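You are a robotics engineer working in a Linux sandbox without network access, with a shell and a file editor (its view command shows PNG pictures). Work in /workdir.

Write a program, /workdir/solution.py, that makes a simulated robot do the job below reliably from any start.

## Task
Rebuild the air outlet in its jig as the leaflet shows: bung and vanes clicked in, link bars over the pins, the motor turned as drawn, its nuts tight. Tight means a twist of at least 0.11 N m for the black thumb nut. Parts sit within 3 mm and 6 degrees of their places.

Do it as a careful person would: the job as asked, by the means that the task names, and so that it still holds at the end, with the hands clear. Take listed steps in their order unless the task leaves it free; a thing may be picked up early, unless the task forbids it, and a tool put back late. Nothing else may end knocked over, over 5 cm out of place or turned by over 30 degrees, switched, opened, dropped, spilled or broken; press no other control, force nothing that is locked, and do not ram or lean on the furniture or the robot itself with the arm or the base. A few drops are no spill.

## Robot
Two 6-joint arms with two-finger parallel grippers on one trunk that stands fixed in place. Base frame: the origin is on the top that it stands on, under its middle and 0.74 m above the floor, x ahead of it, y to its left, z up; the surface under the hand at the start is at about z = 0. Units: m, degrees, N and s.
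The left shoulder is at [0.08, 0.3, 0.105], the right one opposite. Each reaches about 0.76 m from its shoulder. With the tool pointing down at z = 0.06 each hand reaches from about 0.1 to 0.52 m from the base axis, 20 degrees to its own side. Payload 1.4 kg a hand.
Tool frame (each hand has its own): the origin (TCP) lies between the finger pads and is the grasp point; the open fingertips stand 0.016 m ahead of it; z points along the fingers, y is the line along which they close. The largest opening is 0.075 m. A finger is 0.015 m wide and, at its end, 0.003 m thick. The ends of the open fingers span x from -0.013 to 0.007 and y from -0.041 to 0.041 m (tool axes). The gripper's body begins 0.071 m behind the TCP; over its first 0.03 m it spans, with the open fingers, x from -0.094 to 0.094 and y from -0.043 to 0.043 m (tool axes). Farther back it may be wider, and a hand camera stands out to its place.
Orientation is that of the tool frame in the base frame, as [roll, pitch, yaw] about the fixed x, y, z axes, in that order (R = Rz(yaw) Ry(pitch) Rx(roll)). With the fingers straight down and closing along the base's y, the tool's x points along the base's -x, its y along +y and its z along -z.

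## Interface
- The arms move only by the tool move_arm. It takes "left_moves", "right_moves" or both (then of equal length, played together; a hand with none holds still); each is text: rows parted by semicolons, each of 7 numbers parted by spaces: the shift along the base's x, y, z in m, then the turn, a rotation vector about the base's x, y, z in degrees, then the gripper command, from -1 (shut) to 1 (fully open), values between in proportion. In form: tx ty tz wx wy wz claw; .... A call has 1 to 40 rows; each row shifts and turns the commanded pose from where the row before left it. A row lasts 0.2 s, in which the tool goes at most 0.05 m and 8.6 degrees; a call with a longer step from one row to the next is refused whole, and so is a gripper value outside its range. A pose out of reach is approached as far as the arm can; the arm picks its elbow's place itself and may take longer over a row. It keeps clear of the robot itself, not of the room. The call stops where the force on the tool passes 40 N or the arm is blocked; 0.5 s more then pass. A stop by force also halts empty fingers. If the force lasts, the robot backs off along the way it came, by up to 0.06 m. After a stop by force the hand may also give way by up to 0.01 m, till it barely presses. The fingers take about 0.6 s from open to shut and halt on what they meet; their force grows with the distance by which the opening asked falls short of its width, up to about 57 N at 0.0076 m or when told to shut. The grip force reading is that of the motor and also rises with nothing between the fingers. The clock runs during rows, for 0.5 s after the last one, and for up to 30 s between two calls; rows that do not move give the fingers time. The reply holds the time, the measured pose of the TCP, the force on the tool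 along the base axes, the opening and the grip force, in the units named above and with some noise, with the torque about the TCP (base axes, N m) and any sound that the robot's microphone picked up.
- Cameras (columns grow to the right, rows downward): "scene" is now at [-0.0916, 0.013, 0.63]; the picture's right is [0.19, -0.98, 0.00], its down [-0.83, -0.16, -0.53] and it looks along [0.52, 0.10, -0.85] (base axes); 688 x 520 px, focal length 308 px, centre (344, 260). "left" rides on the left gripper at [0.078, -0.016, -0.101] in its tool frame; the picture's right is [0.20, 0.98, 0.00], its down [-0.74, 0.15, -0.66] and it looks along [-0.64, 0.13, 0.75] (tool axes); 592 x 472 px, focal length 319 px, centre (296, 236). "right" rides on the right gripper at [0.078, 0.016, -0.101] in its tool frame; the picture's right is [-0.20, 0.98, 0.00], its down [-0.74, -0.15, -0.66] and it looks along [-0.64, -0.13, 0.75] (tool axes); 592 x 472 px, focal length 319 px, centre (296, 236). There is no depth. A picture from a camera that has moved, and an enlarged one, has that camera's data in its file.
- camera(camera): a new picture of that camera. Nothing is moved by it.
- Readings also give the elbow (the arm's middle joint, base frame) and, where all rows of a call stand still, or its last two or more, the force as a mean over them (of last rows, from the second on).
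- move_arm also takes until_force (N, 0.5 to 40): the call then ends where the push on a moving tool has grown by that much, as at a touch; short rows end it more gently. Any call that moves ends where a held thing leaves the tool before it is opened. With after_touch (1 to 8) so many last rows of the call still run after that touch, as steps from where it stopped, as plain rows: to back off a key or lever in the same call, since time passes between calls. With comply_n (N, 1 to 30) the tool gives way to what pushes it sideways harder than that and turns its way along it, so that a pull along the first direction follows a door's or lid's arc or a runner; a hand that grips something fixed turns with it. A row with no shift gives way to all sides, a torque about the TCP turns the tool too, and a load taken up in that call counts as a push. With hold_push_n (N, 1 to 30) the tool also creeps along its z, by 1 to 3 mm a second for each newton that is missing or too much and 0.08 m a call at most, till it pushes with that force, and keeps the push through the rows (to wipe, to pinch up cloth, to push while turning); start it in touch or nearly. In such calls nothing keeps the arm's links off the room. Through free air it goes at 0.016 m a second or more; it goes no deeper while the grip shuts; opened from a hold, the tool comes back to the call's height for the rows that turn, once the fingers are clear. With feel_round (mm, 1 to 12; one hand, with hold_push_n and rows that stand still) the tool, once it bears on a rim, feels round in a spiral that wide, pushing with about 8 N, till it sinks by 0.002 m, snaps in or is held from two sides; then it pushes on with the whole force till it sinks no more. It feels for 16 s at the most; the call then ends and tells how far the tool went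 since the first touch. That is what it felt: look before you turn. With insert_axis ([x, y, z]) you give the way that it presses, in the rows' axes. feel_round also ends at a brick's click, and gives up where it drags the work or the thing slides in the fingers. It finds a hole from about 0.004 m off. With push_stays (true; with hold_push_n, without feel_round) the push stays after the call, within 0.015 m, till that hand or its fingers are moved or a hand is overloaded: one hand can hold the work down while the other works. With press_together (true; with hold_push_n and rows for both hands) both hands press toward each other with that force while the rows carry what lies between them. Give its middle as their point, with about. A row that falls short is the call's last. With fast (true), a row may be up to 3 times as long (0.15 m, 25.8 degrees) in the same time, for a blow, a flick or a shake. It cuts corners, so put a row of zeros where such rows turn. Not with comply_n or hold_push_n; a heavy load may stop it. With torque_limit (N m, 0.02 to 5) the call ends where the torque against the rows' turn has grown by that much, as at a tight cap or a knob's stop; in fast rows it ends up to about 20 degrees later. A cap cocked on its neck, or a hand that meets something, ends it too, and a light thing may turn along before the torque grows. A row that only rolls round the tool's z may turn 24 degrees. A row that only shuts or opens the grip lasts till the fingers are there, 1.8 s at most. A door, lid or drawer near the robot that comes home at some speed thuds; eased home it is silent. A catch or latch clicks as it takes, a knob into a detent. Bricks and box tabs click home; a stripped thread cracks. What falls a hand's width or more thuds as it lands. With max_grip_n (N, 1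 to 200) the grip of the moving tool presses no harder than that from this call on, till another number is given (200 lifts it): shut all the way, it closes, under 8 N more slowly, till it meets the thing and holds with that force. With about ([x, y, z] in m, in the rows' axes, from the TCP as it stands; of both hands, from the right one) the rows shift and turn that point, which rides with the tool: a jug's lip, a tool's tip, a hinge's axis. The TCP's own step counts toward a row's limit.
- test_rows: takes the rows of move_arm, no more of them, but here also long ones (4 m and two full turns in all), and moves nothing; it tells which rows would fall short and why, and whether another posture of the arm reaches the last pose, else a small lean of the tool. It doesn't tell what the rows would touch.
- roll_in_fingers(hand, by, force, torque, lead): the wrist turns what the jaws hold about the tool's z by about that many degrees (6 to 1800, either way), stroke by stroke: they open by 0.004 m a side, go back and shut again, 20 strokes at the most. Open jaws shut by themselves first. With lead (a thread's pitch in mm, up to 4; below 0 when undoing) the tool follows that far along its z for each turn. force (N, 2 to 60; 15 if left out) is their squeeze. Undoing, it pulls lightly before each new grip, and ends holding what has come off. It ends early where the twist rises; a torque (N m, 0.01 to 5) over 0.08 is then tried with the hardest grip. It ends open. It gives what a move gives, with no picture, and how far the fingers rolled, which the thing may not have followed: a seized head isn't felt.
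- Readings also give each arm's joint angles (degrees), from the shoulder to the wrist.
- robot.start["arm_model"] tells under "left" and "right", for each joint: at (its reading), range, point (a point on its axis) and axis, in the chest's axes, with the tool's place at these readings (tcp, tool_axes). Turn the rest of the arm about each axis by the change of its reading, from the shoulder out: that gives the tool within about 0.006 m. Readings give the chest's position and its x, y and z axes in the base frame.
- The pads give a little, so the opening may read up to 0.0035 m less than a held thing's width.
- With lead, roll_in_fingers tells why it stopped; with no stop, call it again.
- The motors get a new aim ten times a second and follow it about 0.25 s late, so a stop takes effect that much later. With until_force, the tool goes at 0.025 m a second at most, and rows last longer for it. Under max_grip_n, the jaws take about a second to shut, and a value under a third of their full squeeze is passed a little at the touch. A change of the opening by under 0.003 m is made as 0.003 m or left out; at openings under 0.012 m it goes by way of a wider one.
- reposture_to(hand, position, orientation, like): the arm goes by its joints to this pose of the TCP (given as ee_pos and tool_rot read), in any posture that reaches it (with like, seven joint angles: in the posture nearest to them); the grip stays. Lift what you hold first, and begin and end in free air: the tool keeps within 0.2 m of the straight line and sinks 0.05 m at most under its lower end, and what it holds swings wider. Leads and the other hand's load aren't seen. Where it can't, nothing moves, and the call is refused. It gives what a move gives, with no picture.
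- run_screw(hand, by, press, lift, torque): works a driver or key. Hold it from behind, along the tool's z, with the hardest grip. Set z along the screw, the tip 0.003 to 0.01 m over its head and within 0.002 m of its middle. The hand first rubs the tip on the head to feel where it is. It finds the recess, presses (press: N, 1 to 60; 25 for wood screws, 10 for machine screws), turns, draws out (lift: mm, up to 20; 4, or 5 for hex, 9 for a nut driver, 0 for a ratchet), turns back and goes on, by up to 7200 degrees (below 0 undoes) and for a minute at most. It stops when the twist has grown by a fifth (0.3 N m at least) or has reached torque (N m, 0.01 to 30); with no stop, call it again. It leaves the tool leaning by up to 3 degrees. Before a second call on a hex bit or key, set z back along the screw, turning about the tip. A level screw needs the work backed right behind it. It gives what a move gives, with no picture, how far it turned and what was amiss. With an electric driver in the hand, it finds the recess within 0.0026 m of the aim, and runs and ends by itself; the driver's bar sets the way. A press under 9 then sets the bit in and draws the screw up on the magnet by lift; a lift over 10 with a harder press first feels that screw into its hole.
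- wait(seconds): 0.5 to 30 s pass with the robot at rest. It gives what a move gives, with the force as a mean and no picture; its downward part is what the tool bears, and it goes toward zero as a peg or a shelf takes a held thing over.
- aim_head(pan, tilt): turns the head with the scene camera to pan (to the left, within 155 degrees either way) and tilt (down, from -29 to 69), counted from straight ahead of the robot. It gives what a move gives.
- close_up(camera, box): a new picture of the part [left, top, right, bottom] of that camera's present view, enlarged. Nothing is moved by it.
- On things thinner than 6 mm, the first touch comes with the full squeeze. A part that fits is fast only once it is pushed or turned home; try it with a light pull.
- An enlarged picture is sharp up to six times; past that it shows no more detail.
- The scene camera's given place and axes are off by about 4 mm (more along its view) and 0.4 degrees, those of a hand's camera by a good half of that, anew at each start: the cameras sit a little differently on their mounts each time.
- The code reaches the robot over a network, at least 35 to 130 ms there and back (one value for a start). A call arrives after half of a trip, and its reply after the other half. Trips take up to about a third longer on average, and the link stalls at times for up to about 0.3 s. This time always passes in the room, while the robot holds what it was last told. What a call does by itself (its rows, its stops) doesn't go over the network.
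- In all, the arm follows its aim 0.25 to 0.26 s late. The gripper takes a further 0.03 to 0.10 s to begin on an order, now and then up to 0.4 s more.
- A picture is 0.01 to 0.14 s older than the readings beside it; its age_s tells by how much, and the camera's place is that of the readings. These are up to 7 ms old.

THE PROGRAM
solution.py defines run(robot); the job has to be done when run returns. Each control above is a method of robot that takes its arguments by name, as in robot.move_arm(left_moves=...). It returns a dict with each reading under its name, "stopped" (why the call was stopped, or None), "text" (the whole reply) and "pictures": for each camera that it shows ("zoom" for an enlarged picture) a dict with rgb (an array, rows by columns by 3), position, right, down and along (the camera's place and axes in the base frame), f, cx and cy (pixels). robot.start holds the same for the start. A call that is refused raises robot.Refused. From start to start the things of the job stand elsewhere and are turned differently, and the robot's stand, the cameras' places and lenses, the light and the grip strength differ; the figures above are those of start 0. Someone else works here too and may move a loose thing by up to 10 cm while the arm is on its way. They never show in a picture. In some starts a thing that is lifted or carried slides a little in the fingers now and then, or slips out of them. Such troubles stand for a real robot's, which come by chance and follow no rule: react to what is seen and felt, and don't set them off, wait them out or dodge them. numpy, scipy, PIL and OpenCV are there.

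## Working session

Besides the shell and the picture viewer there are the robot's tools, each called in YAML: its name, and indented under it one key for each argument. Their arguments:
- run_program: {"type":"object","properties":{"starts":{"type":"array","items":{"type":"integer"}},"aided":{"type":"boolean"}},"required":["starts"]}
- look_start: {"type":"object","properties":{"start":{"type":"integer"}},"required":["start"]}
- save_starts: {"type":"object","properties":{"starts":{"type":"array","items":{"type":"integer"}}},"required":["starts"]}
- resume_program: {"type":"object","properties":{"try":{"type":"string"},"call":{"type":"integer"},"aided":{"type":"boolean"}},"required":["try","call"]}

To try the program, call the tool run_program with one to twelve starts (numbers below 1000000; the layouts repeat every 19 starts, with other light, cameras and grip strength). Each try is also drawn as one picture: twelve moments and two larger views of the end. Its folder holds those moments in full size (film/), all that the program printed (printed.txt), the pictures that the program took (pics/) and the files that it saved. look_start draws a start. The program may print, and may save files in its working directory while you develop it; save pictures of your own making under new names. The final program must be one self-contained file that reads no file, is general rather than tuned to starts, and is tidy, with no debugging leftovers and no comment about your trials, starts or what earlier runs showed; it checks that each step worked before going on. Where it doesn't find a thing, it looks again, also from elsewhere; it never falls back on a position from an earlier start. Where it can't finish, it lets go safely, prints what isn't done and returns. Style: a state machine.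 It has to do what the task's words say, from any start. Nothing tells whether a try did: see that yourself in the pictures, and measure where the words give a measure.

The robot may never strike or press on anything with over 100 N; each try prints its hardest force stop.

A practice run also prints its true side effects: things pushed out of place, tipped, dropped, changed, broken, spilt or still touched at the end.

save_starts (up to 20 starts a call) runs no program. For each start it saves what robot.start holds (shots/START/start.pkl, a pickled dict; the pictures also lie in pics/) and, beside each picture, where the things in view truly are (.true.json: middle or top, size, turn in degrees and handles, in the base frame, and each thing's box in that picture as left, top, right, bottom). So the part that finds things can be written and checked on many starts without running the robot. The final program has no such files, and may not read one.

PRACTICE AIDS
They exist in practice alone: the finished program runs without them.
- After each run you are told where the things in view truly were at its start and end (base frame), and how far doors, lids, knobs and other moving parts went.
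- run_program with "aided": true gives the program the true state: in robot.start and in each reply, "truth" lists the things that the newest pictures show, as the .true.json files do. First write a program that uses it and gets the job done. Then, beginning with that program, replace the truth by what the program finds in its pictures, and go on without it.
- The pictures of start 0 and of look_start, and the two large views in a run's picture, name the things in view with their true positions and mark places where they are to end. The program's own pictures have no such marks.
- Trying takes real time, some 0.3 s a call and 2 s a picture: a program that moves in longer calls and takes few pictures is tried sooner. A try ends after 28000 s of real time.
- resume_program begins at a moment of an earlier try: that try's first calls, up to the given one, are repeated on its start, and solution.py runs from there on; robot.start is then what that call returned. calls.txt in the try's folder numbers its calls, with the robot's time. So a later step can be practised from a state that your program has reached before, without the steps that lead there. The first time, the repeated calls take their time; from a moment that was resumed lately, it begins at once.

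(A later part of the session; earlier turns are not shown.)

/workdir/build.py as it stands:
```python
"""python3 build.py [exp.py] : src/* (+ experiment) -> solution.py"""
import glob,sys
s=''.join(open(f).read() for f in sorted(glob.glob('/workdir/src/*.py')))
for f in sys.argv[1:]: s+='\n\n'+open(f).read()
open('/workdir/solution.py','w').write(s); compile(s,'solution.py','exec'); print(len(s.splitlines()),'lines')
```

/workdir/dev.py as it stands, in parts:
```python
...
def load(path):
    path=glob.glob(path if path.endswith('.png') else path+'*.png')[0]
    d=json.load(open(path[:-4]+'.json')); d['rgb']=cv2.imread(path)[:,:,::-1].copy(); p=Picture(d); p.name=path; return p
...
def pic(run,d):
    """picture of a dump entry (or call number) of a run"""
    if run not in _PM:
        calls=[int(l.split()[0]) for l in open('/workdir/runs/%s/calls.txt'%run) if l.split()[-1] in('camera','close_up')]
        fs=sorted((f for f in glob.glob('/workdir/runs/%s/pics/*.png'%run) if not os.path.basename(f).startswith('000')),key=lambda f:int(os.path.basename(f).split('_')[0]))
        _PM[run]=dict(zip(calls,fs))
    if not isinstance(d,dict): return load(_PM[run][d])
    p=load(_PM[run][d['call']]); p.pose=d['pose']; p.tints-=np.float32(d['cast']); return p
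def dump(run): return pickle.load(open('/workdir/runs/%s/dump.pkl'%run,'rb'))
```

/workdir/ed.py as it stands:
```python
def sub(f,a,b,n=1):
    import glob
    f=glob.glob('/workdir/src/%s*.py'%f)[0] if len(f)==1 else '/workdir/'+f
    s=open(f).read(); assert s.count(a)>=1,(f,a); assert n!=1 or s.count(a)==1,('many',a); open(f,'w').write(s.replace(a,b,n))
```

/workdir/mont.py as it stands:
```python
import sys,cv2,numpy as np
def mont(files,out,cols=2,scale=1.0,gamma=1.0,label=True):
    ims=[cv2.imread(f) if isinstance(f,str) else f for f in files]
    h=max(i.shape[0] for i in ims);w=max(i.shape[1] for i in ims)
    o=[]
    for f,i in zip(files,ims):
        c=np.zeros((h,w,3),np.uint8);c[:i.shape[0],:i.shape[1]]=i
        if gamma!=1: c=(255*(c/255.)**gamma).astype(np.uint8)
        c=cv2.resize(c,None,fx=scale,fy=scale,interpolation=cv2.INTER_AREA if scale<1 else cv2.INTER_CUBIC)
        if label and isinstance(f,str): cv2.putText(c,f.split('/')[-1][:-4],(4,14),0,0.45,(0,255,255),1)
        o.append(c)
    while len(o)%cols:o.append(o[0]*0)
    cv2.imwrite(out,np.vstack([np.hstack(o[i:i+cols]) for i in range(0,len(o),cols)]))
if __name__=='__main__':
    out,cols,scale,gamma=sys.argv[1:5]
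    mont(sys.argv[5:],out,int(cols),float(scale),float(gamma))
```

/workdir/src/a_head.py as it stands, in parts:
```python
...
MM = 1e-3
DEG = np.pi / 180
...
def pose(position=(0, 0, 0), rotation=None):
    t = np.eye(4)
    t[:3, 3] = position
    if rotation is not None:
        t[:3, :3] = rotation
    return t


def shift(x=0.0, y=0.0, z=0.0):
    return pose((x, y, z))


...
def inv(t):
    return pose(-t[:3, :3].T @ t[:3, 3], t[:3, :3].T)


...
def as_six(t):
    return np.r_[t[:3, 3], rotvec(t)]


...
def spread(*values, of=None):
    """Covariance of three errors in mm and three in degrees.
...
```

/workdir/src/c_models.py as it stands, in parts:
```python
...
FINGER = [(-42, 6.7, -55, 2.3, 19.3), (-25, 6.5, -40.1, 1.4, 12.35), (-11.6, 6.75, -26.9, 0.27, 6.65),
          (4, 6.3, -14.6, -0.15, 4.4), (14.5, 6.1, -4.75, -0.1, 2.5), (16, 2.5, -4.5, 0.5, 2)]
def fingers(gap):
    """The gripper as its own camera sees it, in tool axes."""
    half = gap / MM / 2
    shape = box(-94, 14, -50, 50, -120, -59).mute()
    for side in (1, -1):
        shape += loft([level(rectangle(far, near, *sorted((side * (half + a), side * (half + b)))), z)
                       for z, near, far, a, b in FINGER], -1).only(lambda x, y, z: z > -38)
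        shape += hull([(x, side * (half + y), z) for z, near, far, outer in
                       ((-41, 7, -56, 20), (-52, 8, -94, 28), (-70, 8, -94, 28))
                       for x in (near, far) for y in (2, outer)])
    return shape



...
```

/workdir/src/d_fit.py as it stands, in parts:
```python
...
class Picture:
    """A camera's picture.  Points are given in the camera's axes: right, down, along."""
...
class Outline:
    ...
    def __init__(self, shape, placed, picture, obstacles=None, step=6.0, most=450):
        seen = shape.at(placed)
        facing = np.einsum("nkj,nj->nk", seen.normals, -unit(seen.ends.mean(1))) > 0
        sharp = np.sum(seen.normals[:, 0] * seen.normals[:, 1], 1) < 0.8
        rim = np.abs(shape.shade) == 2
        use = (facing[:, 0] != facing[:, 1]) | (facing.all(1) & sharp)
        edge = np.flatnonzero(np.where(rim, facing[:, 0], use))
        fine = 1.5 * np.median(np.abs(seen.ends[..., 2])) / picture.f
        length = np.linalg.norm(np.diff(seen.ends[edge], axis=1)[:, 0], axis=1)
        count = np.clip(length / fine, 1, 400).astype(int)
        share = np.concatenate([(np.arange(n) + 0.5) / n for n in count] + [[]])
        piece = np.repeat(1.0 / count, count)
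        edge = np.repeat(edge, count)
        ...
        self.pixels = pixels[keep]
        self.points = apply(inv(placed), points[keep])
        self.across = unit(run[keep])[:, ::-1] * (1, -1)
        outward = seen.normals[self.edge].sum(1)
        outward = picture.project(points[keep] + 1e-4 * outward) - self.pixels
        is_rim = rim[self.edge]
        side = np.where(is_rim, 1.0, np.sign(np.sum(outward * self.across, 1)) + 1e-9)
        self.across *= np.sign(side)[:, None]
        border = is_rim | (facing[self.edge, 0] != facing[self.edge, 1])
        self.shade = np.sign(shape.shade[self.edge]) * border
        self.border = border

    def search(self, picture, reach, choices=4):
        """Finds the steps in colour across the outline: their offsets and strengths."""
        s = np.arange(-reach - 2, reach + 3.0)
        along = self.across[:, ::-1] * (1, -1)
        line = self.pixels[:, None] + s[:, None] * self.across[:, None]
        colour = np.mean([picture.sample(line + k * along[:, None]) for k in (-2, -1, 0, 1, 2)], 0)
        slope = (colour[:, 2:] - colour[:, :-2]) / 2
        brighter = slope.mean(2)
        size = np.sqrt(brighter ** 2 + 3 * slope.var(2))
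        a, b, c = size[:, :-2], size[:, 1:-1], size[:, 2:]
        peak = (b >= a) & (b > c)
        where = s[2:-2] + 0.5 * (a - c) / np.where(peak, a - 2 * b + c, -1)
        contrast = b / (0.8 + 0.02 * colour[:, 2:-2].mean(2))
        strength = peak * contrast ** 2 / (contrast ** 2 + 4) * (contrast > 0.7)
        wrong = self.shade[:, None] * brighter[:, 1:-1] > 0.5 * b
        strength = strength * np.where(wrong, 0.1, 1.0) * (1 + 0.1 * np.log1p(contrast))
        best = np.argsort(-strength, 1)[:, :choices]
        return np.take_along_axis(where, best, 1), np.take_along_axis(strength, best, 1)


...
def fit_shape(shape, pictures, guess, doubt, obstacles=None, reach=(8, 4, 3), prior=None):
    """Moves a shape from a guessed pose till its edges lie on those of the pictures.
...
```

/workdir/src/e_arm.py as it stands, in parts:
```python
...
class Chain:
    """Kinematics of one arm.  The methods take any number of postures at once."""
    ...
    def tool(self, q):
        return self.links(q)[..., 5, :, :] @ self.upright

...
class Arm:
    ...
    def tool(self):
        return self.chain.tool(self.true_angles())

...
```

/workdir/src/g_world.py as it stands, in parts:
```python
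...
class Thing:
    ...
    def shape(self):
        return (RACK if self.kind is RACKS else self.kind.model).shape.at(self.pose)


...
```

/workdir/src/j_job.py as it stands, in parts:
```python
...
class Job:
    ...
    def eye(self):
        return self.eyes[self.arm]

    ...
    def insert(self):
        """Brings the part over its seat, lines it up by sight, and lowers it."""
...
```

```bash
cd /workdir; python3 - <<'E'
from ed import sub
sub('c',"for z, near, far, a, b in FINGER], -1).only","for z, near, far, a, b in FINGER]).only")
sub('d',"rim = np.abs(shape.shade) == 2","rim = shape.shade > 0")
sub('d',"""        border = is_rim | (facing[self.edge, 0] != facing[self.edge, 1])
        self.shade = np.sign(shape.shade[self.edge]) * border
        self.border = border
""","""        self.border = is_rim | (facing[self.edge, 0] != facing[self.edge, 1])
        self.dark = shape.shade[self.edge] == 2
""")
sub('d',"wrong = self.shade[:, None] * brighter[:, 1:-1] > 0.5 * b","wrong = self.dark[:, None] & (brighter[:, 1:-1] > 0.5 * b)")
E
grep -n "shade" tmp/src_ctx7a/*.py | head -30; cat dev.py; ls runs | tail -30
```

```text
tmp/src_ctx7a/b_shape.py:7:    Each edge has two ends, the normals of its two faces, and a shade: +1 where the
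tmp/src_ctx7a/b_shape.py:12:    def __init__(self, ends=(), normals=(), shade=(), triangles=(), solids=()):
tmp/src_ctx7a/b_shape.py:15:        self.shade = np.reshape(shade, -1)
tmp/src_ctx7a/b_shape.py:23:        return Shape(apply(t, self.ends), self.normals @ t[:3, :3].T, self.shade, apply(t, self.triangles),
tmp/src_ctx7a/b_shape.py:31:        return Shape(self.ends, self.normals, self.shade)
tmp/src_ctx7a/b_shape.py:36:        return Shape(self.ends[keep], self.normals[keep], self.shade[keep], self.triangles, self.solids)
tmp/src_ctx7a/b_shape.py:87:def loft(rings, shade=0, round_=0.0):
tmp/src_ctx7a/b_shape.py:101:    return Shape(ends, normals, np.full(len(ends), shade), np.concatenate(triangles),
tmp/src_ctx7a/b_shape.py:125:def prism(outline, z0, z1, shade=0):
tmp/src_ctx7a/b_shape.py:126:    return loft([level(outline, z0), level(outline, z1)], shade)
tmp/src_ctx7a/b_shape.py:129:def box(x0, x1, y0, y1, z0, z1, shade=0):
tmp/src_ctx7a/b_shape.py:130:    return prism(rectangle(x0, x1, y0, y1), z0, z1, shade)
tmp/src_ctx7a/b_shape.py:133:def lathe(profile, x=0.0, y=0.0, shade=0, n=24):
tmp/src_ctx7a/b_shape.py:135:    return loft([level(circle(r, x, y, n), z) for r, z in profile], shade, max(profile)[0])
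tmp/src_ctx7a/b_shape.py:138:def hole(outline, z, shade=1):
tmp/src_ctx7a/b_shape.py:144:                 np.full(len(ring), 2 * shade))
tmp/src_ctx7a/d_fit.py:141:        rim = np.abs(shape.shade) == 2
tmp/src_ctx7a/d_fit.py:168:        self.shade = np.sign(shape.shade[self.edge]) * border
tmp/src_ctx7a/d_fit.py:185:        wrong = self.shade[:, None] * brighter[:, 1:-1] > 0.5 * b
import glob,json,pickle,os
import numpy as np, cv2
np.set_printoptions(precision=2,suppress=True,linewidth=180)
for _f in sorted(glob.glob('/workdir/src/*.py')): exec(compile(open(_f).read(),_f,'exec'),globals())
from mont import mont
def load(path):
    path=glob.glob(path if path.endswith('.png') else path+'*.png')[0]
    d=json.load(open(path[:-4]+'.json')); d['rgb']=cv2.imread(path)[:,:,::-1].copy(); p=Picture(d); p.name=path; return p
def canvas(pic,k=1,gamma=0.7):
    im=(255*(pic.rgb[:,:,::-1]/255.)**gamma).astype(np.uint8)
    return cv2.resize(im,None,fx=k,fy=k,interpolation=cv2.INTER_CUBIC) if k!=1 else np.ascontiguousarray(im)
def draw(im,pic,shape,placed,obst=None,k=1,col=(0,255,0),step=4):
    o=Outline(shape,placed,pic,obst,step=step,most=3000)
    for p,b in zip(o.pixels,o.border):
        q=np.round((p+0.5)*k-0.5).astype(int)
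        if 0<=q[0]<im.shape[1] and 0<=q[1]<im.shape[0]: im[q[1]:q[1]+(2 if k>1.5 else 1),q[0]:q[0]+(2 if k>1.5 else 1)]=col if b else (0,200,255)
    return im
def onplane(pic,px,z,T=None):
    T=pic.pose if T is None else T
    d=pic.ray(px)@T[:3,:3].T
    return T[:3,3]+d*((z-T[2,3])/d[...,2])[...,None]
def grid(pic,box,k,gamma=0.6,every=20):
    x0,y0,x1,y1=box
    im=canvas(pic,1,gamma)[y0:y1,x0:x1]; im=cv2.resize(im,None,fx=k,fy=k,interpolation=cv2.INTER_CUBIC)
    for x in range(-(-x0//every)*every,x1,every):
        X=int((x-x0+0.5)*k); cv2.putText(im,str(x),(X-10,10),0,0.35,(0,255,255),1)
        for y in range(-(-y0//every)*every,y1,every):
            Y=int((y-y0+0.5)*k); cv2.drawMarker(im,(X,Y),(0,255,255),0,5)
    for y in range(-(-y0//every)*every,y1,every): cv2.putText(im,str(y),(0,int((y-y0+0.5)*k)+4),0,0.35,(0,255,255),1)
    return im
def shapefit(fn,par,sig,groups,reach=(6,4,3,3),verbose=True):
    """groups: list of dict(pics=[..],pose=cam-from-object,doubt=..,obst=..)"""
    names=[k for k in par if sig.get(k,sig.get('*',1))>0]; p0=dict(par); par=dict(par); n=len(names)
    S=np.array([sig.get(k,sig.get('*',1)) for k in names])
    for g in groups: g.setdefault('prior',g['pose'].copy())
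    for span in reach:
        cache={}
        rows=[];offs=[];strs=[]
        N=n+6*len(groups)
        for gi,g in enumerate(groups):
            a=g.get('arg',())
            if a not in cache:
                sh=fn(par,*a); cache[a]=sh,[(fn({**par,k:par[k]+0.01},*a).ends-sh.ends)/0.01 for k in names]
            sh,d=cache[a]
            for pic in g['pics']:
                o=Outline(sh,g['pose'],pic,g.get('obst'),step=5,most=900)
                if len(o.edge)<4: continue
                p=apply(g['pose'],o.points)
                pull=np.c_[o.across,-np.sum(o.across*p[:,:2],1)/p[:,2]]*pic.f/p[:,2:]@g['pose'][:3,:3]
                A=np.zeros((len(p),N)); A[:,n+6*gi:n+6*gi+6]=np.c_[pull,np.cross(o.points,pull)]
                for j,dd in enumerate(d):
                    A[:,j]=np.sum(pull*(dd[o.edge,0]*(1-o.share[:,None])+dd[o.edge,1]*o.share[:,None]),1)
                w,s=o.search(pic,span); rows.append(A);offs.append(w);strs.append(s)
        A,offs,strs=map(np.concatenate,(rows,offs,strs))
        stiff=np.linalg.inv(__import__("scipy.linalg").linalg.block_diag(np.diag(S**2.),*[g["doubt"] for g in groups]))
        away=np.r_[[par[k]-p0[k] for k in names],np.concatenate([as_six(inv(g['prior'])@g['pose']) for g in groups])]
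        move=np.zeros(N)
        for width in np.geomspace(0.6*span,max(0.7,0.15*span),10):
            miss=offs-(A@move)[:,None]; w=strs*np.exp(-0.5*(miss/width)**2); w/=w.sum(1,keepdims=True)+0.25
            tot=w.sum(1)/(2+width**2); info=A.T@(A*tot[:,None])+stiff
            move=np.linalg.solve(info,A.T@((w*offs).sum(1)/(2+width**2))-stiff@away)
        for j,k in enumerate(names): par[k]+=move[j]
        for gi,g in enumerate(groups): g['pose']=g['pose']@offset(move[n+6*gi:n+6*gi+6])
    sd=np.sqrt(np.diag(np.linalg.inv(info)))
    if verbose:
        print('rms',np.sqrt((w*miss**2).sum()/w.sum()).round(2),'inl',w.sum(1).mean().round(2),' '.join('%s=%.2f(%.2f)'%(k,par[k],s) for k,s in zip(names,sd)))
    return par
def coarse(shape,pic,guess,obst=None,reach=40,turns=(0,)):
    """image shift search -> camera rotation"""
    g=cv2.GaussianBlur(pic.rgb.astype(np.float32),(0,0),1.5)
    gx=cv2.Sobel(g,-1,1,0)/8;gy=cv2.Sobel(g,-1,0,1)/8
    best=None
    for t in turns:
        T=turn(EZ,t*DEG)@guess
        o=Outline(shape,T,pic,obst,step=5,most=300)
        d=np.stack(np.meshgrid(np.arange(-reach,reach+1,2),np.arange(-reach,reach+1,2)),-1).reshape(-1,2)
        P=o.pixels[:,None]+d[None]
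        v=np.abs(pic.sample(P,gx)*o.across[:,None,:1]+pic.sample(P,gy)*o.across[:,None,1:]).max(2)
        sc=(v/(v+3)).mean(0); i=sc.argmax()
        if best is None or sc[i]>best[0]:
            c=o.pixels.mean(0); a,b=unit(pic.ray(c)),unit(pic.ray(c+d[i]))
            best=(sc[i],pose(rotation=rot(np.cross(a,b)))@T)
    return best[1]
def robust(sh,p,T,doubt,reach=60,turns=(-4,-2,0,2,4),scales=(0.94,1,1.06),obst=None):
    best=None
    for s in scales:
        G=T.copy(); G[:3,3]*=s
        G=coarse(sh,p,G,obst,reach=reach,turns=turns)
        f=fit_shape(sh,[p],G,doubt,obst,reach=(14,10,6,4,3))
        if best is None or f.support>best.support: best=f
    return best
def crop(im,pic,T,half=130,k=1,P=(0,0,0)):
    c=((pic.project(apply(T,np.array(P)*MM))+.5)*k).astype(int); im=cv2.copyMakeBorder(im,400,400,400,400,0); c+=400
    return im[c[1]-half:c[1]+half,c[0]-half:c[0]+half]
_PM={}
def pic(run,d):
    """picture of a dump entry (or call number) of a run"""
    if run not in _PM:
        calls=[int(l.split()[0]) for l in open('/workdir/runs/%s/calls.txt'%run) if l.split()[-1] in('camera','close_up')]
        fs=sorted((f for f in glob.glob('/workdir/runs/%s/pics/*.png'%run) if not os.path.basename(f).startswith('000')),key=lambda f:int(os.path.basename(f).split('_')[0]))
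        _PM[run]=dict(zip(calls,fs))
    if not isinstance(d,dict): return load(_PM[run][d])
    p=load(_PM[run][d['call']]); p.pose=d['pose']; p.tints-=np.float32(d['cast']); return p
def dump(run): return pickle.load(open('/workdir/runs/%s/dump.pkl'%run,'rb'))
019_start19
020_start6
020_start7
020_start8
020_start9
021_start11
021_start13
021_start14
021_start6
022_start11
022_start13
022_start15
022_start16
022_start6
023_start20
023_start21
023_start23
023_start24
023_start25
023_start26
023_start27
023_start28
023_start29
023_start30
023_start31
023_start32
024_start0
025_start0
026_start0
026_start9
```

```bash
cd /workdir; cat > tmp/mnt.py <<'E'
import sys; sys.path.insert(0,'.')
from dev import *
st=pickle.load(open('shots/0/start.pkl','rb'))
for r in sorted(glob.glob('runs/023_*')):
    run=r[5:]; D=dump(run); log=open(r+'/log.txt').read()
    calls=[l.split() for l in open(r+'/calls.txt')]
    out=[]
    for side in ('left','right'):
        M=next((d['mount'] for d in D if d['what']=='fit' and d['eye']==side),None)
        if M is None: continue
        c=Chain(st,side); told=inv(inv(c.tool(np.radians(st[side+'_joint angles'])[Chain.USED]))@Picture(st['pictures'][side]).pose)
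        for l in calls:
            if l[-1] in('close_up','camera'):
                p=pic(run,int(l[0])); 
                if np.linalg.norm(p.pose[:3,3]-(0.15,.3 if side=='left' else -.3,.3))<.2: break
        shape=fingers(.075); doubt=spread(2.5,2.5,2.5,.25,.25,.25)
        fits=[fit_shape(shape,[p],told@shift(*s),doubt,reach=(20,12,8,4,3),prior=told) for s in 3*MM*np.vstack([(0,0,0),np.eye(3),-np.eye(3)])]
        f=max(fits,key=lambda f:f.support)
        out.append('%s %.2f n%d %s'%(side,f.support,f.count,as_six(inv(inv(M))@f.pose)*np.r_[[1000]*3,[1/DEG]*3]))
    print(run,*out)
E
python3 tmp/mnt.py
```

```text
023_start20 left 0.99 n173 [-0.11  0.01  0.16 -0.03  0.09 -0.04] right 0.98 n158 [-0.07 -0.04  0.13 -0.06  0.12 -0.05]
023_start21 left 0.96 n164 [ 0.08 -0.03 -0.14 -0.02  0.01 -0.03] right 0.99 n187 [ 0.11  0.01 -0.18 -0.02  0.03 -0.03]
023_start23 left 0.99 n171 [-0.01 -0.01  0.01 -0.02  0.02 -0.02] right 0.95 n182 [ 0.01 -0.01 -0.   -0.02  0.02 -0.02]
023_start24 left 0.98 n171 [-0.1   0.03  0.17 -0.01  0.    0.01] right 0.99 n186 [-0.09 -0.02  0.16 -0.02  0.08 -0.01]
023_start25 left 0.98 n168 [ 0.1  -0.02 -0.17  0.01  0.07  0.02] right 0.97 n174 [ 0.11  0.01 -0.2  -0.03  0.08 -0.04]
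023_start26 left 0.98 n175 [-0.1   0.01  0.19 -0.06  0.07 -0.01] right 0.98 n173 [-0.1  -0.05  0.11 -0.09  0.11 -0.06]
023_start27 left 0.98 n175 [ 0.   -0.    0.01 -0.    0.06 -0.  ] right 0.98 n189 [ 0.01  0.   -0.01  0.    0.11  0.01]
023_start28 left 0.97 n178 [-0.11  0.02  0.2  -0.03 -0.05 -0.01] right 0.98 n181 [-0.08 -0.04  0.15 -0.05  0.06 -0.05]
023_start29 left 0.95 n176 [-0.1   0.02  0.18 -0.01  0.02 -0.  ] right 0.99 n184 [-0.09 -0.02  0.15 -0.01  0.09 -0.01]
023_start30 left 0.98 n186 [-0.09  0.03  0.18 -0.01  0.05  0.01] right 0.98 n181 [-0.1  -0.02  0.16 -0.02  0.04 -0.01]
023_start31 left 0.98 n167 [-0.09  0.03  0.15  0.    0.06  0.01] right 0.98 n173 [-0.09 -0.01  0.16  0.02  0.09  0.02]
023_start32 left 0.96 n182 [-0.1   0.03  0.18 -0.   -0.01  0.02] right 0.99 n184 [-0.09 -0.02  0.14 -0.01  0.05  0.  ]
```

```bash
cd /workdir; cat exp/tr.py; python3 - <<'E'
import pickle
T=pickle.load(open('runs/026_start0/tr.pkl','rb'))
print(type(T),len(T)); 
import collections
print(T[0] if not isinstance(T[0],dict) else T[0].keys())
E
cat fr6.py fr7.py
```

```text
import time,pickle,re
def rows_to(arm,poses,cur=None):
    cur=arm.aim if cur is None else cur; rows=[]
    for a in poses:
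        rows.append(' '.join('%.5f'%v for v in np.r_[a[:3,3]-cur[:3,3],rotvec(a@inv(cur))/DEG,0])); cur=a
    return ';'.join(rows)
def clear(c,q):
    m,r=c.balls(q,.0375)
    dm=np.linalg.norm(m[...,3:,None,:]-MAST_BALLS[:,:3],axis=-1)-r[3:,None]-MAST_BALLS[:,3]
    own=np.linalg.norm(m[...,11:,None,:]-m[...,None,:6,:],axis=-1)-r[11:,None]-r[:6]
    return np.minimum(dm.min((-1,-2)),own.min((-1,-2)))
def run(robot):
    np.set_printoptions(precision=1,suppress=True,linewidth=200)
    j=Job(robot)
    for arm in j.arms: arm.travel([arm.true_angles(),j.PARK])
    arm=j.arms[1]; c=arm.motors; R=np.random.default_rng(int(robot.start['right_ee_pos'][0]*1e4)); out=[]; t0=time.time(); demo=None
    while time.time()-t0<330:
        p=c.points[0]*(R.random()<.5); a=R.uniform(-2.2,2.2); d=R.uniform(.08,.3)
        g=hand((p[0]+d*np.cos(a),p[1]+d*np.sin(a),R.uniform(.02,.2)),R.uniform(-3.2,3.2),R.uniform(-55,55)*DEG)
        q,room=c.solve(g)
        if room<2*DEG or not -.05<clear(c,q)<.01: continue
        for k in range(20):
            s=q+R.normal(0,(20,15,20,20,15,25))*DEG
            if clear(c,s)>.06 and (s>c.range[:,0]+.05).all() and (s<c.range[:,1]-.05).all() and s[2]>.6 and c.tool(s)[2,3]>.02 and clear(c,np.linspace(j.PARK,s,12)).min()>.05: break
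        else: continue
        path=np.r_[np.linspace(j.PARK,s,9)[1:],np.linspace(s,q,33)[1:]]
        try: t=robot.test_rows(right_moves=rows_to(arm,c.tool(path)))['text']
        except robot.Refused as e: t='REFUSED '+str(e)
        out.append((path,t))
        if 'short: row 2' in t and 'body' in t and c.tool(path)[:,2,3].min()>.12: demo=path
    pickle.dump(out,open('tr.pkl','wb')); print(len(out),demo is not None)
    def show(): print('q-aim',(arm.q-arm.motors.solve(arm.aim)[0])/DEG,(arm.motors.tool(arm.q)-arm.aim)[:3,3]*1000,arm.reply['stopped'],'|',[l for l in arm.reply['text'].split('\n') if not l.startswith(('left','right_','chest','head','time'))])
    def go(aims):
        try: arm.send(aims)
        except Stopped: pass
        show()
    arm.send(c.tool(np.linspace(j.PARK,demo[7],20))); show()
    go(c.tool(demo[8:34]))
    go([arm.aim]*2)
    go(c.tool(demo[33:6:-1]))
    arm.lose_aim(False); show()
<class 'list'> 1089
(array([[ 0.11431982, -0.48866399,  1.7351517 ,  1.19749428,  1.49957293,
         0.14749345],
       [ 0.22863964, -0.54099567,  1.81224061,  1.17325808,  1.42834953,
         0.29498691],
       [ 0.34295946, -0.59332734,  1.88932951,  1.14902188,  1.35712614,
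         0.44248036],
       [ 0.45727927, -0.64565902,  1.96641842,  1.12478567,  1.28590274,
         0.58997382],
       [ 0.57159909, -0.6979907 ,  2.04350733,  1.10054947,  1.21467934,
         0.73746727],
       [ 0.68591891, -0.75032238,  2.12059624,  1.07631327,  1.14345595,
         0.88496073],
       [ 0.80023873, -0.80265405,  2.19768515,  1.05207707,  1.07223255,
         1.03245418],
       [ 0.91455855, -0.85498573,  2.27477406,  1.02784087,  1.00100915,
         1.17994764],
       [ 0.91064518, -0.84043672,  2.29013021,  1.03448884,  0.99465753,
         1.17229802],
       [ 0.90673182, -0.8258877 ,  2.30548637,  1.0411368 ,  0.9883059 ,
         1.16464841],
       [ 0.90281845, -0.81133869,  2.32084253,  1.04778477,  0.98195428,
         1.15699879],
       [ 0.89890509, -0.79678967,  2.33619868,  1.05443273,  0.97560265,
         1.14934918],
       [ 0.89499172, -0.78224066,  2.35155484,  1.0610807 ,  0.96925103,
         1.14169956],
       [ 0.89107836, -0.76769165,  2.36691099,  1.06772866,  0.9628994 ,
         1.13404995],
       [ 0.88716499, -0.75314263,  2.38226715,  1.07437662,  0.95654778,
         1.12640033],
       [ 0.88325163, -0.73859362,  2.39762331,  1.08102459,  0.95019615,
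         1.11875072],
       [ 0.87933826, -0.7240446 ,  2.41297946,  1.08767255,  0.94384453,
         1.1111011 ],
       [ 0.8754249 , -0.70949559,  2.42833562,  1.09432052,  0.9374929 ,
         1.10345149],
       [ 0.87151153, -0.69494657,  2.44369178,  1.10096848,  0.93114128,
         1.09580187],
       [ 0.86759817, -0.68039756,  2.45904793,  1.10761645,  0.92478965,
         1.08815226],
       [ 0.8636848 , -0.66584855,  2.47440409,  1.11426441,  0.91843803,
         1.08050264],
       [ 0.85977144, -0.65129953,  2.48976024,  1.12091238,  0.9120864 ,
         1.07285303],
       [ 0.85585807, -0.63675052,  2.5051164 ,  1.12756034,  0.90573478,
         1.06520341],
       [ 0.85194471, -0.6222015 ,  2.52047256,  1.13420831,  0.89938315,
         1.0575538 ],
       [ 0.84803134, -0.60765249,  2.53582871,  1.14085627,  0.89303153,
         1.04990418],
       [ 0.84411798, -0.59310347,  2.55118487,  1.14750423,  0.8866799 ,
         1.04225457],
       [ 0.84020461, -0.57855446,  2.56654103,  1.1541522 ,  0.88032828,
         1.03460495],
       [ 0.83629125, -0.56400545,  2.58189718,  1.16080016,  0.87397665,
         1.02695533],
       [ 0.83237788, -0.54945643,  2.59725334,  1.16744813,  0.86762503,
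         1.01930572],
       [ 0.82846452, -0.53490742,  2.6126095 ,  1.17409609,  0.8612734 ,
         1.0116561 ],
       [ 0.82455115, -0.5203584 ,  2.62796565,  1.18074406,  0.85492177,
         1.00400649],
       [ 0.82063779, -0.50580939,  2.64332181,  1.18739202,  0.84857015,
         0.99635687],
       [ 0.81672442, -0.49126037,  2.65867796,  1.19403999,  0.84221852,
         0.98870726],
       [ 0.81281106, -0.47671136,  2.67403412,  1.20068795,  0.8358669 ,
         0.98105764],
       [ 0.80889769, -0.46216235,  2.68939028,  1.20733592,  0.82951527,
         0.97340803],
       [ 0.80498433, -0.44761333,  2.70474643,  1.21398388,  0.82316365,
         0.96575841],
       [ 0.80107096, -0.43306432,  2.72010259,  1.22063184,  0.81681202,
         0.9581088 ],
       [ 0.7971576 , -0.4185153 ,  2.73545875,  1.22727981,  0.8104604 ,
         0.95045918],
       [ 0.79324423, -0.40396629,  2.7508149 ,  1.23392777,  0.80410877,
         0.94280957],
       [ 0.78933087, -0.38941727,  2.76617106,  1.24057574,  0.79775715,
         0.93515995]]), "right hand would fall short: row 32, 33, 34, 35, 36, 37, 38, 39, 40 (row 32: the arm would meet the robot's body; short by 0.006 m and 2.0 degrees; no clear posture reaches the last pose from here)")
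from fr4 import *
from scipy.optimize import minimize
QB=np.array([b[1] for b in B]); QF=np.array(F)[::2]
def keep(Q): return Q[c.balls(Q,.0375)[0][:,:,1].max(1)<.1]
QB,QF=keep(QB),keep(QF)
def prep(Q):
    m,r=c.balls(Q,.0375); k=np.r_[7:28,28:len(r):3]
    return m[:,k],r[k],m[:,:7],r[:7],k
PB,PF=prep(QB),prep(QF); k=PB[4]
grp=np.where(k<11,0,np.where(k<15,1,np.where(k<24,2,np.where(k<27,3,np.where(k==27,4,5)))))
def seg(m,a,b):
    d=b-a; t=np.clip((m-a)@d/(d@d),0,1); return np.linalg.norm(m-a-t[...,None]*d,axis=-1)
def clear(x,P):
    m,r,t,tr,_=P; r=r+np.r_[x[:5],0][grp]*MM
    mast=np.linalg.norm(m[:,:,None]-MAST_BALLS[:,:3],axis=-1)-MAST_BALLS[:,3]-np.r_[x[5],x[6],[x[7]]*12]*MM
    own=np.linalg.norm(m[:,4:,None]-t[:,None],axis=-1)-tr-np.r_[x[8],x[9],[x[10]]*5]*MM
    cap=seg(m[:,4:],np.array([60,-300-x[11],x[12]])*MM,np.array([60,-300+x[11],x[12]])*MM)-x[13]*MM
    return np.minimum((mast.min(2)-r).min(1),(np.minimum(own.min(2),cap)-r[4:]).min(1))*1000
def loss(x):
    b,f=clear(x,PB),clear(x,PF)
    return np.mean(np.where(b>0,np.sqrt(b**2+4)*2,np.sqrt(b**2+4)*.5))+3*np.mean(np.maximum(0,-f))
x=np.array([-10,-10,0,0,-20,10,10,10,0,10,10,70,30,60.])
r=minimize(loss,x,method='Powell',options=dict(maxfev=900,xtol=.1,ftol=.003)); x=r.x
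print('fore wrist body back cam',x[:5].round(),'mast',x[5:8].round(),'own',x[8:11].round(),'cap',x[11:].round(),r.fun)
print(np.percentile(clear(x,PB),[1,10,50,75,90,95,99,100]),np.percentile(clear(x,PF),[.1,1,5]))
from dev import *
st=pickle.load(open('shots/0/start.pkl','rb')); c=Chain(st,'right')
for d in dump('023_start32'):
    if d['what']=='follow' and 394<=d['call']<=401:
        for q in (d['aim'],d['q'],d['true']):
            m,r=c.balls(q,.036); dm=np.linalg.norm(m[3:,None]-MAST_BALLS[:,:3],axis=2)-r[3:,None]-MAST_BALLS[:,3]; i,j=np.unravel_index(dm.argmin(),dm.shape)
            print(d['call'],(q/DEG).round(),'%.0f'%(dm.min()*1000),i+3,j,(m[i+3]*1000).round(),'tcp',(c.tool(q)[:3,3]*1000).round(),'low',((m[7:,2]-r[7:]).min()*1000).round(),(m[7:,2]-r[7:]).argmin()+7)
```

```bash
cd /workdir; grep -h '!!' runs/023_*/log.txt | cut -c 6-260 | sed 's/[0-9.]\+/N/g' | sort | uniq -c | sort -rn | head -20; grep -n "link bar 1" runs/023_start31/log.txt | head -20; cat runs/023_start31/printed.txt | head -30;  cat runs/023_start30/printed.txt | head -40
```

```text
    107    !! snap None
     61    !! None stopped in row N (right hand): the torque grew by the amount asked; the commanded pose is now the measured one
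      6    !! None stopped in row N (right hand): the arm was blocked; the commanded pose is now the measured one
      6    !! None stopped in row N (right hand): it sank and bears again, or is held from two sides; the commanded pose is now the measured one
      3    !! None stopped in row N (right hand): the force on the tool changed by as much as was asked; the commanded pose now lies on the row's line, as far along as the tool got
      2    !! None stopped in row N (right hand): the held thing left the tool; the commanded pose is now the measured one
      2    !! None stopped in row N (left hand): it sank and bears again, or is held from two sides; the commanded pose is now the measured one
      1    !! snap stopped in row N (right hand): it sank and bears again, or is held from two sides; the commanded pose is now the measured one
      1    !! None stopped in row N (right hand): the force on the tool passed its limit at N N (the readings are from after the stop); the commanded pose is now the measured one
      1    !! None stopped in row N (right hand): the arm was blocked (hand on something outside); the commanded pose is now the measured one
467: 354 link bar 1 plan t613 real704 right F[ 0.6 -0.8 -1.9] gap 34.6
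469: 354 link bar 1 pick t613 real704 right F[ 0.6 -0.8 -1.9] gap 34.6
471: 358 link bar 1 plan t623 real710 left F[-4.5  0.7 -0.6] gap 34.6
473: 358 link bar 1 recover t623 real711 left F[-4.5  0.7 -0.6] gap 34.6
475: 359 link bar 1 choose t626 real712 left F[-4.5  1.4 -2.6] gap 34.6
476: 359 link bar 1 plan t626 real712 left F[-4.5  1.4 -2.6] gap 34.6
478: 359 link bar 1 recover t626 real712 left F[-4.5  1.4 -2.6] gap 34.6
480: 360 link bar 1 choose t628 real713 left F[-4.9  0.7 -2.4] gap 34.6
481: 360 link bar 1 plan t628 real713 left F[-4.9  0.7 -2.4] gap 34.6
483: 360 link bar 1 recover t628 real714 left F[-4.9  0.7 -2.4] gap 34.6
485: 360 link bar 1 recover t628 real714 left F[-4.9  0.7 -2.4] gap 34.6
487: 360 link bar 1 recover t628 real714 left F[-4.9  0.7 -2.4] gap 34.6
489: 360 link bar 1 recover t628 real714 left F[-4.9  0.7 -2.4] gap 34.6
491: 360 link bar 1 recover t628 real714 left F[-4.9  0.7 -2.4] gap 34.6
493: 360 link bar 1 finish t628 real714 left F[-4.9  0.7 -2.4] gap 34.6
494: 360 SKIPPED link bar 1
495: 360 link bar 1 recover t628 real714 left F[-4.9  0.7 -2.4] gap 34.6
497: 360 link bar 1 choose t628 real714 left F[-4.9  0.7 -2.4] gap 34.6
vane 4, press: it stands 9 mm over its seat
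vane 6, press: it stands 9 mm over its seat
link bar 1, plan: no hand can bring it to its place
link bar 1, plan: no hand can bring it to its place
link bar 1, plan: no hand can bring it to its place
link bar 1, recover: the left arm does not reach there
link bar 1, recover: the left arm does not reach there
link bar 1, recover: the left arm does not reach there
link bar 1, recover: the left arm does not reach there
link bar 1, recover: the left arm does not reach there
SKIPPED link bar 1
link bar 2, plan: no hand can bring it to its place
link bar 2, plan: no hand can bring it to its place
link bar 2, recover: the left arm does not reach there
link bar 2, recover: the left arm does not reach there
link bar 2, recover: the left arm does not reach there
link bar 2, recover: the left arm does not reach there
link bar 2, recover: the left arm does not reach there
link bar 2, recover: the left arm does not reach there
SKIPPED link bar 2
The outlet is rebuilt.
calls 676 real 1504
link bar 1: it is not where it was
link bar 1, pick: the hand does not get round it
link bar 1: it is not where it was
link bar 1, find: it is not found
link bar 1, find: it is not found
link bar 1, find: it is not found
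link bar 1, find: it is not found
link bar 1, find: it is not found
link bar 1, find: it is not found
SKIPPED link bar 1
motor, press: it stands 5 mm over its seat
nut 1, pick: the hand does not get round it
nut 1, pick: the hand does not get round it
nut 1, pick: the hand does not get round it
nut 1, pick: the hand does not get round it
nut 1, pick: the hand does not get round it
nut 1, pick: the hand does not get round it
nut 1, pick: the hand does not get round it
nut 1, pick: the hand does not get round it
SKIPPED nut 1
nut 2: it is not where it was
nut 2, find: the right arm finds no clear way
nut 2, find: the right arm finds no clear way
nut 2, find: the right arm finds no clear way
nut 2, recover: the right arm does not reach there
nut 2, recover: the right arm does not reach there
nut 2, recover: the right arm does not reach there
nut 2, recover: the right arm does not reach there
nut 2, recover: the right arm does not reach there
SKIPPED nut 2
the right arm is not parked: the right arm finds no clear way
the left arm is not parked: the right arm finds no clear way
the right arm is not parked: the right arm finds no clear way
The outlet is rebuilt.
calls 820 real 1575
```

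```bash
cd /workdir; sed -n 467,472p runs/023_start31/log.txt; grep -n "WORLD" runs/023_start31/log.txt; grep -n "link bar 1" runs/023_start30/log.txt | head -3; awk '/link bar 1 plan/{f=1} f{print; n++} n>62{exit}' runs/023_start30/log.txt | cut -c1-190
```

```text
 354 link bar 1 plan t613 real704 right F[ 0.6 -0.8 -1.9] gap 34.6
 354   move left final cost 1.7 to [342.1  15.3  61. ] lean 15>15
 354 link bar 1 pick t613 real704 right F[ 0.6 -0.8 -1.9] gap 34.6
 358    fit link bar OK sup 0.80 n209 col 0.93 sh 1.00 at [426.8 290.1  17.3] yaw 178 up 0.98 moved [ 22.4  -6.4  13.4   1.5 -12.6   1.4] n106
 358 link bar 1 plan t623 real710 left F[-4.5  0.7 -0.6] gap 34.6
 358   SETBACK Setback('no hand can bring it to its place')
88:  82 WORLD frame (array([324.5, -92.8,  19.5]), 0)
89:  82 WORLD leaflet (array([ 618.5, -146.5,  130.1]), 7)
90:  82 WORLD vane board (array([453.2,  63.9,  38. ]), 5)
91:  82 WORLD vane board (array([ 427.6, -238. ,   38. ]), 11)
92:  82 WORLD link board None
93:  82 WORLD motor board (array([ 347.9, -464.1,    9.9]), 0)
94:  82 WORLD link bar (array([498.8, 280.1,   4. ]), -3)
95:  82 WORLD link bar (array([447.9, 282.3,   4. ]), 177)
96:  82 WORLD motor (array([ 145.2, -386.8,   11. ]), -110)
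97:  82 WORLD bung (array([ 113.1, -167. ,   13. ]), -26)
98:  82 WORLD nut (array([ 524.6, -489.6,    9. ]), 166)
99:  82 WORLD nut (array([210.6, -25.1,   9. ]), -25)
413: 315 link bar 1 plan t578 real684 right F[ 0.8 -1.4 -1.7] gap 34.3
415: 315 link bar 1 pick t578 real684 right F[ 0.8 -1.4 -1.7] gap 34.3
417: 319 link bar 1 find t590 real690 left F[0.8 0.  2.1] gap 34.3
 315 link bar 1 plan t578 real684 right F[ 0.8 -1.4 -1.7] gap 34.3
 315   move left final cost 0.8 to [282.7  65.6  61. ] lean 5>5
 315 link bar 1 pick t578 real684 right F[ 0.8 -1.4 -1.7] gap 34.3
 319    fit link bar NO sup 0.46 n75 col 0.48 sh 0.72 at [211.4 392.8  19.3] yaw 17 up 1.00 moved [-15.5   9.9  15.3  -1.9   0.5   0. ] n123
 319 link bar 1 find t590 real690 left F[0.8 0.  2.1] gap 34.3
 320    frame False 1.00 n18 tcp moved [0. 0. 0.] [0. 0. 0.] n124
 320   survey left [188.3 476.  162.5] walls [ 740. -660.  580.] lost ['link board', 'link bar']
 321    fit link board NO sup 0.68 n262 col 0.78 sh 0.58 at [250.7 351.1   8.3] yaw -163 up 1.00 moved [ 3.   2.2 -0.2 -0.2  0.2  0.7] n125
 322    fit link board NO sup 0.54 n119 col 0.53 sh 0.52 at [227.6 427.7   8.6] yaw 17 up 1.00 moved [  0.1 -12.4   0.1  -0.2   0.   -3.7] n126
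 323    fit link board NO sup 0.16 n24 col 0.33 sh 0.29 at [294.3 278.3  10. ] yaw 80 up 1.00 moved [ -9.3 -16.4   1.5  -0.5   0.2   5.8] n127
 324    fit link bar NO sup 1.00 n127 col 0.69 sh 0.66 at [226.8 343.9  21.1] yaw 17 up 1.00 moved [ 0.3 12.5 17.1  0.2 -0.1  0.2] n128
 324    fit link bar NO sup 1.00 n183 col 0.69 sh 0.66 at [226.8 344.1  21.4] yaw 17 up 1.00 moved [ 0.5 12.8 17.4  0.4 -1.8  0.2] n129
 325    fit link bar NO sup 0.51 n81 col 0.67 sh 0.64 at [219.2 368.6  21.1] yaw -163 up 1.00 moved [-0.5 29.2 17.1 -0.4 -0.  -0.1] n130
 325    fit link bar NO sup 0.43 n90 col 0.83 sh 0.98 at [217.8 375.2   7.6] yaw -163 up 0.84 moved [ -1.2  20.3   4.3 -32.5   1.5   0.5] n131
 326    fit link bar NO sup 0.60 n56 col 0.62 sh 0.55 at [243.2 293.3  -2.3] yaw 17 up 1.00 moved [ 0.  23.  -6.3 -0.1 -0.2 10.2] n132
 326    fit link bar NO sup 0.68 n56 col 0.53 sh 0.48 at [244.8 285.   -0.3] yaw 19 up 0.95 moved [-0.5 14.9 -4.1  6.4 16.2 11.5] n133
 328    frame False 0.00 n6 tcp moved [0. 0. 0.] [0. 0. 0.] n134
 328   survey left [156.2 221.9 245.5] walls [ 740. -660.  580.] lost ['link board', 'link bar']
 329    fit link board OK sup 0.97 n449 col 0.93 sh 0.79 at [250.9 351.6   7.6] yaw 17 up 1.00 moved [-1.5 -1.2 -0.9  1.  -0.5  0.3] n135
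 330    fit link bar OK sup 1.00 n292 col 0.81 sh 1.00 at [226.3 343.2  21.9] yaw -163 up 1.00 moved [ 0.9  8.8  0.9 -0.3  0.4  0.8] n136
 331    fit link bar OK sup 1.00 n290 col 0.95 sh 1.00 at [274.1 357.9  22.1] yaw -163 up 1.00 moved [ 0.4  6.5  1.1 -0.4  0.5  0.9] n137
 331 link bar 1 plan t601 real713 left F[-1.5  1.5 -2.7] gap 34.3
 331   move left final cost 0.1 to [282.7  65.6  61. ] lean 5>5
 331 link bar 1 pick t601 real714 left F[-1.5  1.5 -2.7] gap 34.3
 334    fit link bar OK sup 0.99 n227 col 0.89 sh 1.00 at [274.4 358.8  22.6] yaw -163 up 1.00 moved [ 0.5 -0.2  1.6 -0.3 -3.6  0.4] n138
 335       steer [ 3.4 -4.4  3.4] F[ 0.4 -0.6  2. ] gap 34.3
 336    fit link bar OK sup 0.99 n227 col 0.87 sh 1.00 at [274.7 358.5  22.3] yaw -163 up 1.00 moved [-0.   0.4 -0.3 -0.4 -2.6 -0.1] n139
 337       steer [ 2.7 -3.1  2.9] F[ 0.7 -2.   1.7] gap 34.3
 338       steer [-3.3 -4.6 -0.9] F[-0.5 -1.3 -2. ] gap 34.3
 339       steer [ 1.3 -4.8  0.6] F[ 0.2 -1.5  1.5] gap 34.3
 340       steer [ 2.6 -4.3  6.4] F[ 1.3 -0.2 -2.7] gap 34.3
 341       steer [ 1.3 -5.5  0.6] F[ 1.3 -1.   2.6] gap 34.3
 341   SETBACK Setback('the hand does not get round it')
 341 link bar 1 recover t620 real726 left F[ 1.3 -1.   2.6] gap 34.3
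 342       steer [ 1.  -7.8 -0.3] F[-0.6  0.9 -1.9] gap 34.3
 342 link bar 1 choose t622 real727 left F[-0.6  0.9 -1.9] gap 34.3
 342 link bar 1 plan t622 real727 left F[-0.6  0.9 -1.9] gap 34.3
 342   move left final cost 0.1 to [282.7  65.6  61. ] lean 5>5
 342 link bar 1 pick t622 real727 left F[-0.6  0.9 -1.9] gap 34.3
 345    fit link bar OK sup 1.00 n232 col 0.89 sh 1.00 at [274.1 358.2  23.1] yaw -163 up 1.00 moved [ 1.   0.1  0.7 -0.2 -3.  -0. ] n140
 346       steer [-0.7 -3.3 -0.3] F[ 0.6 -2.4  1.4] gap 34.3
 347    fit link bar OK sup 1.00 n234 col 0.88 sh 1.00 at [274.5 358.5  22.6] yaw -163 up 1.00 moved [-0.4 -0.2 -0.4 -0.3 -2.3  0. ] n141
 348       steer [-0.2 -1.5 -0. ] F[-0.3 -1.4  1.6] gap 34.3
 350       steer [ 0.2 -1.5  0.3] off [ -8.8 291.2 -22.1] [  -0.2   -0.  -164. ] F[-0.3  0.5 -2.2] gap 10.9
 350 link bar 1 insert t632 real735 left off [ -8.8 291.2 -22.1] [  -0.2   -0.  -164. ] F[-0.3  0.5 -2.2] gap 10.9
 353    frame True 0.91 n238 tcp moved [-0.4 -0.1 -0.7] [0.1 0.1 0. ] 
 353    held 0.97/0.63 0.98/0.63 0.98/0.63 shift [-0.1  0.   0.1] [-0.4  0.1 -0. ] n142
 354       steer [ 9.3 -5.4 -1.6] off [ 8.8 -5.7 16.5] [-1.2  1.3 -1.5] F[ 3.3 -1.7  1.2] gap 10.9
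 355    frame True 0.88 n254 tcp moved [-0.2  0.1 -0.2] [ 0.1  0.1 -0.1] 
 355    held 0.98/0.62 0.98/0.62 shift [ 0.  -0.1 -0.1] [-0.1  0.1  0. ] n143
 356       steer [10.4 -5.7 -1.3] off [10.3 -6.1 16.8] [-1.1  0.2 -1. ] F[ 3.2 -3.2  1.4] gap 10.9
 357       steer [ 6.   1.6 -3.5] off [ 5.8  1.6 23.5] [-0.   0.3 -0.9] F[ 1.5 -0.6 -0.3] gap 10.9
 358       steer [ 7.7 -2.3  4.3] off [ 7.9 -2.5 22.4] [-0.8 -0.8 -0.3] F[ 3.1 -2.9  0.6] gap 10.9
 359       steer [ 7.3 -3.8  3.5] off [ 7.6 -4.2  5.7] [-1.4 -1.   0. ] F[ 1.6 -0.2  1.7] gap 10.9
 360       press 4 off [ 7.6 -5.4  3.6] [-1.9 -0.4 -0.1] F[ 0.5 -0.4  1.4] gap 10.9
 360 link bar 1 press t654 real756 left off [ 7.6 -5.4  3.6] [-1.9 -0.4 -0.1] F[ 0.5 -0.4  1.4] gap 10.9
 361       press 5 off [ 8.  -5.8  1.8] [-2.  -0.2 -0.1] F[-1.6 -1.4  5.7] gap 10.9
 362       press 9 off [ 8.  -6.1 -0.6] [-2.2  0.1 -0.2] F[-1.2 -0.7 11.3] gap 10.9
 363       press 0 off [ 8.5 -5.7 -0.6] [-2.2  0.1 -0.1] F[-2.2  0.2  0.8] gap 10.9
 363 link bar 1 release t658 real761 left off [ 8.5 -5.7 -0.6] [-2.2  0.1 -0.1] F[-2.2  0.2  0.8] gap 10.9
 365       steer [9.8 2.2 4.1] F[ 0.4 -0.5 -1.6] gap 33.9
 365 link bar 1 plan t662 real764 left F[ 0.4 -0.5 -1.6] gap 33.9
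 365 link bar 1 check t662 real764 left F[ 0.4 -0.5 -1.6] gap 33.9
```

```bash
cd /workdir; cp tmp/dry.py .; python3 build.py >/dev/null; python3 dry.py 12 2>&1 | tail -12 | cut -c1-600; python3 build.py exp/tr.py
```

```text
The outlet is rebuilt.
12: vl14 c0.6 vl14 c0.9 vl19 c1.4 vr19 c1.5 vr10 c0.2 vr10 c0.2 vr10 c0.2 vr10 c0.2 | li l(425,291 l14)>(335,19 l14) c0.7 | li l(475,287 l4)>(160,84 l5) c5.0 | li r(160,75 l5)>(335,-159 l4) c1.0 | nu r(210,-29 l0)>(156,-46 l0) c4.2 | nu r(153,-52 l38)>(342,-281 l50) c1.7 | nu r(524,-495 l14)>(84,120 l15) c8.2 | nu r(93,120 l35)>(286,-280 l54) c2.7 t18 sim484 calls 255
2225 lines
```

```bash
cd /workdir; cut -c1-330 runs/026_start0/printed.txt; cat fr4.py; time python3 fr6.py
```

```text
1089 True
q-aim [-0.5 -0.7 -1.2  2.   1.4 -1.6] [ 3.6 -4.2  3.4] None | ["right joints allow a turn about the tool's z of: [30.0, -210.0]"]
q-aim [-5.8 -3.6 -8.1 -8.   2.1 -4.7] [42.5 38.1 70.5] None | ["right hand out of reach, approached as far as the arm can: row 18 (row 18: the arm would meet the robot's body; short by 0.007 m and 2.0 degrees)", "right joints allow a turn about the tool's z of: [0.0, -120.0]"]
q-aim [-5.8 -3.6 -8.1 -8.   2.1 -4.7] [42.4 38.  70.4] None | ["right joints allow a turn about the tool's z of: [0.0, -120.0]"]
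q-aim [ -3.    5.9  -3.6 -20.4  -1.5   2.8] [34.7 32.9 51.3] None | ["right joints allow a turn about the tool's z of: [20.0, -200.0]"]
q-aim [ 0.1 -0.  -0.1  0.1  0.1 -0.1] [-0.5 -0.2  0.3] None | []
from dev import *
import re,collections
st=pickle.load(open('shots/0/start.pkl','rb')); c=Chain(st,'right')
print([np.round(pickle.load(open('shots/%d/start.pkl'%n,'rb'))['arm_model']['right']['point'][0][:2],3).tolist() for n in range(19)])
O=pickle.load(open('runs/026_start0/tr.pkl','rb'))+pickle.load(open('runs/026_start9/tr.pkl','rb'))
print(collections.Counter(re.sub(r'[-\d.]+','#',t)[:110] for p,t in O).most_common(8))
B=[];F=[]
for p,t in O:
    m=re.search(r'short: row (\d+)',t)
    if not m: F+=list(p[8::4])+[p[-1]]; continue
    k=int(m.group(1))-1; s=re.search(r'short by ([\d.]+) m',t)
    if k<9 or 'body' not in t: continue
    step=np.linalg.norm((c.tool(p[k])-c.tool(p[k-1]))[:3,3])
    B.append((p[k],p[k-1],float(s.group(1)),step)); F+=list(p[8:k-1:4])
def pairs(q):
    m,r=c.balls(q,.0375)
    dm=np.linalg.norm(m[...,3:,None,:]-MAST_BALLS[:,:3],axis=-1)-r[3:,None]-MAST_BALLS[:,3]
    own=np.linalg.norm(m[...,11:,None,:]-m[...,None,:7,:],axis=-1)-r[11:,None]-r[:7]
    return dm,own
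if __name__=='__main__':
    print(len(B),len(F),'short',np.percentile([b[2] for b in B],[5,50,95])*1000,'step',np.percentile([b[3] for b in B],[5,50,95])*1000)
    dm,own=pairs(np.array([b[1] for b in B])); G=collections.defaultdict(list)
    for a,b in zip(dm,own):
        if a.min()<b.min(): i,j=np.unravel_index(a.argmin(),a.shape); G['mast',min(i+3,28),min(j,2)].append(a.min()*1000)
        else: i,j=np.unravel_index(b.argmin(),b.shape); G['own',min(i+11,28),j].append(b.min()*1000)
    for k in sorted(G):
        if len(G[k])>3: print(*k,len(G[k]),np.percentile(G[k],[0,10,50,90,100]).round())
    al=np.minimum(dm.min((1,2)),own.min((1,2)))*1000; print(np.percentile(al,[1,10,50,75,90,95,99,100]))
[[0.06, -0.3], [0.06, -0.3], [0.06, -0.3], [0.06, -0.3], [0.06, -0.3], [0.06, -0.3], [0.06, -0.3], [0.06, -0.3], [0.06, -0.3], [0.06, -0.3], [0.06, -0.3], [0.06, -0.3], [0.06, -0.3], [0.06, -0.3], [0.06, -0.3], [0.06, -0.3], [0.06, -0.3], [0.06, -0.3], [0.06, -0.3]]
[('every row is in reach', 675), ("right hand would fall short: row #, #, # (row #: the arm would meet the robot's body; short by # m and # degre", 126), ("right hand would fall short: row # (row #: the arm would meet the robot's body; short by # m and # degrees; no", 124), ("right hand would fall short: row #, # (row #: the arm would meet the robot's body; short by # m and # degrees;", 123), ("right hand would fall short: row #, #, #, #, # (row #: the arm would meet the robot's body; short by # m and #", 120), ("right hand would fall short: row #, #, #, # (row #: the arm would meet the robot's body; short by # m and # de", 115), ("right hand would fall short: row #, #, #, #, #, # (row #: the arm would meet the robot's body; short by # m an", 105), ("right hand would fall short: row #, #, #, #, #, #, #, # (row #: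 the arm would meet the robot's body; short by ", 100)]
fore wrist body back cam [ -9. -15.  -1. -27. -27.] mast [24. 11. 15.] own [ 0. 12. 19.] cap [83. 29. 59.] 5.731650885522188
[-28.68 -14.55  -3.88  -0.45   2.38   3.94   6.23   9.77] [-21.45 -11.57  -0.57]
real	1m46.633s
user	1m37.097s
sys	0m9.620s
```

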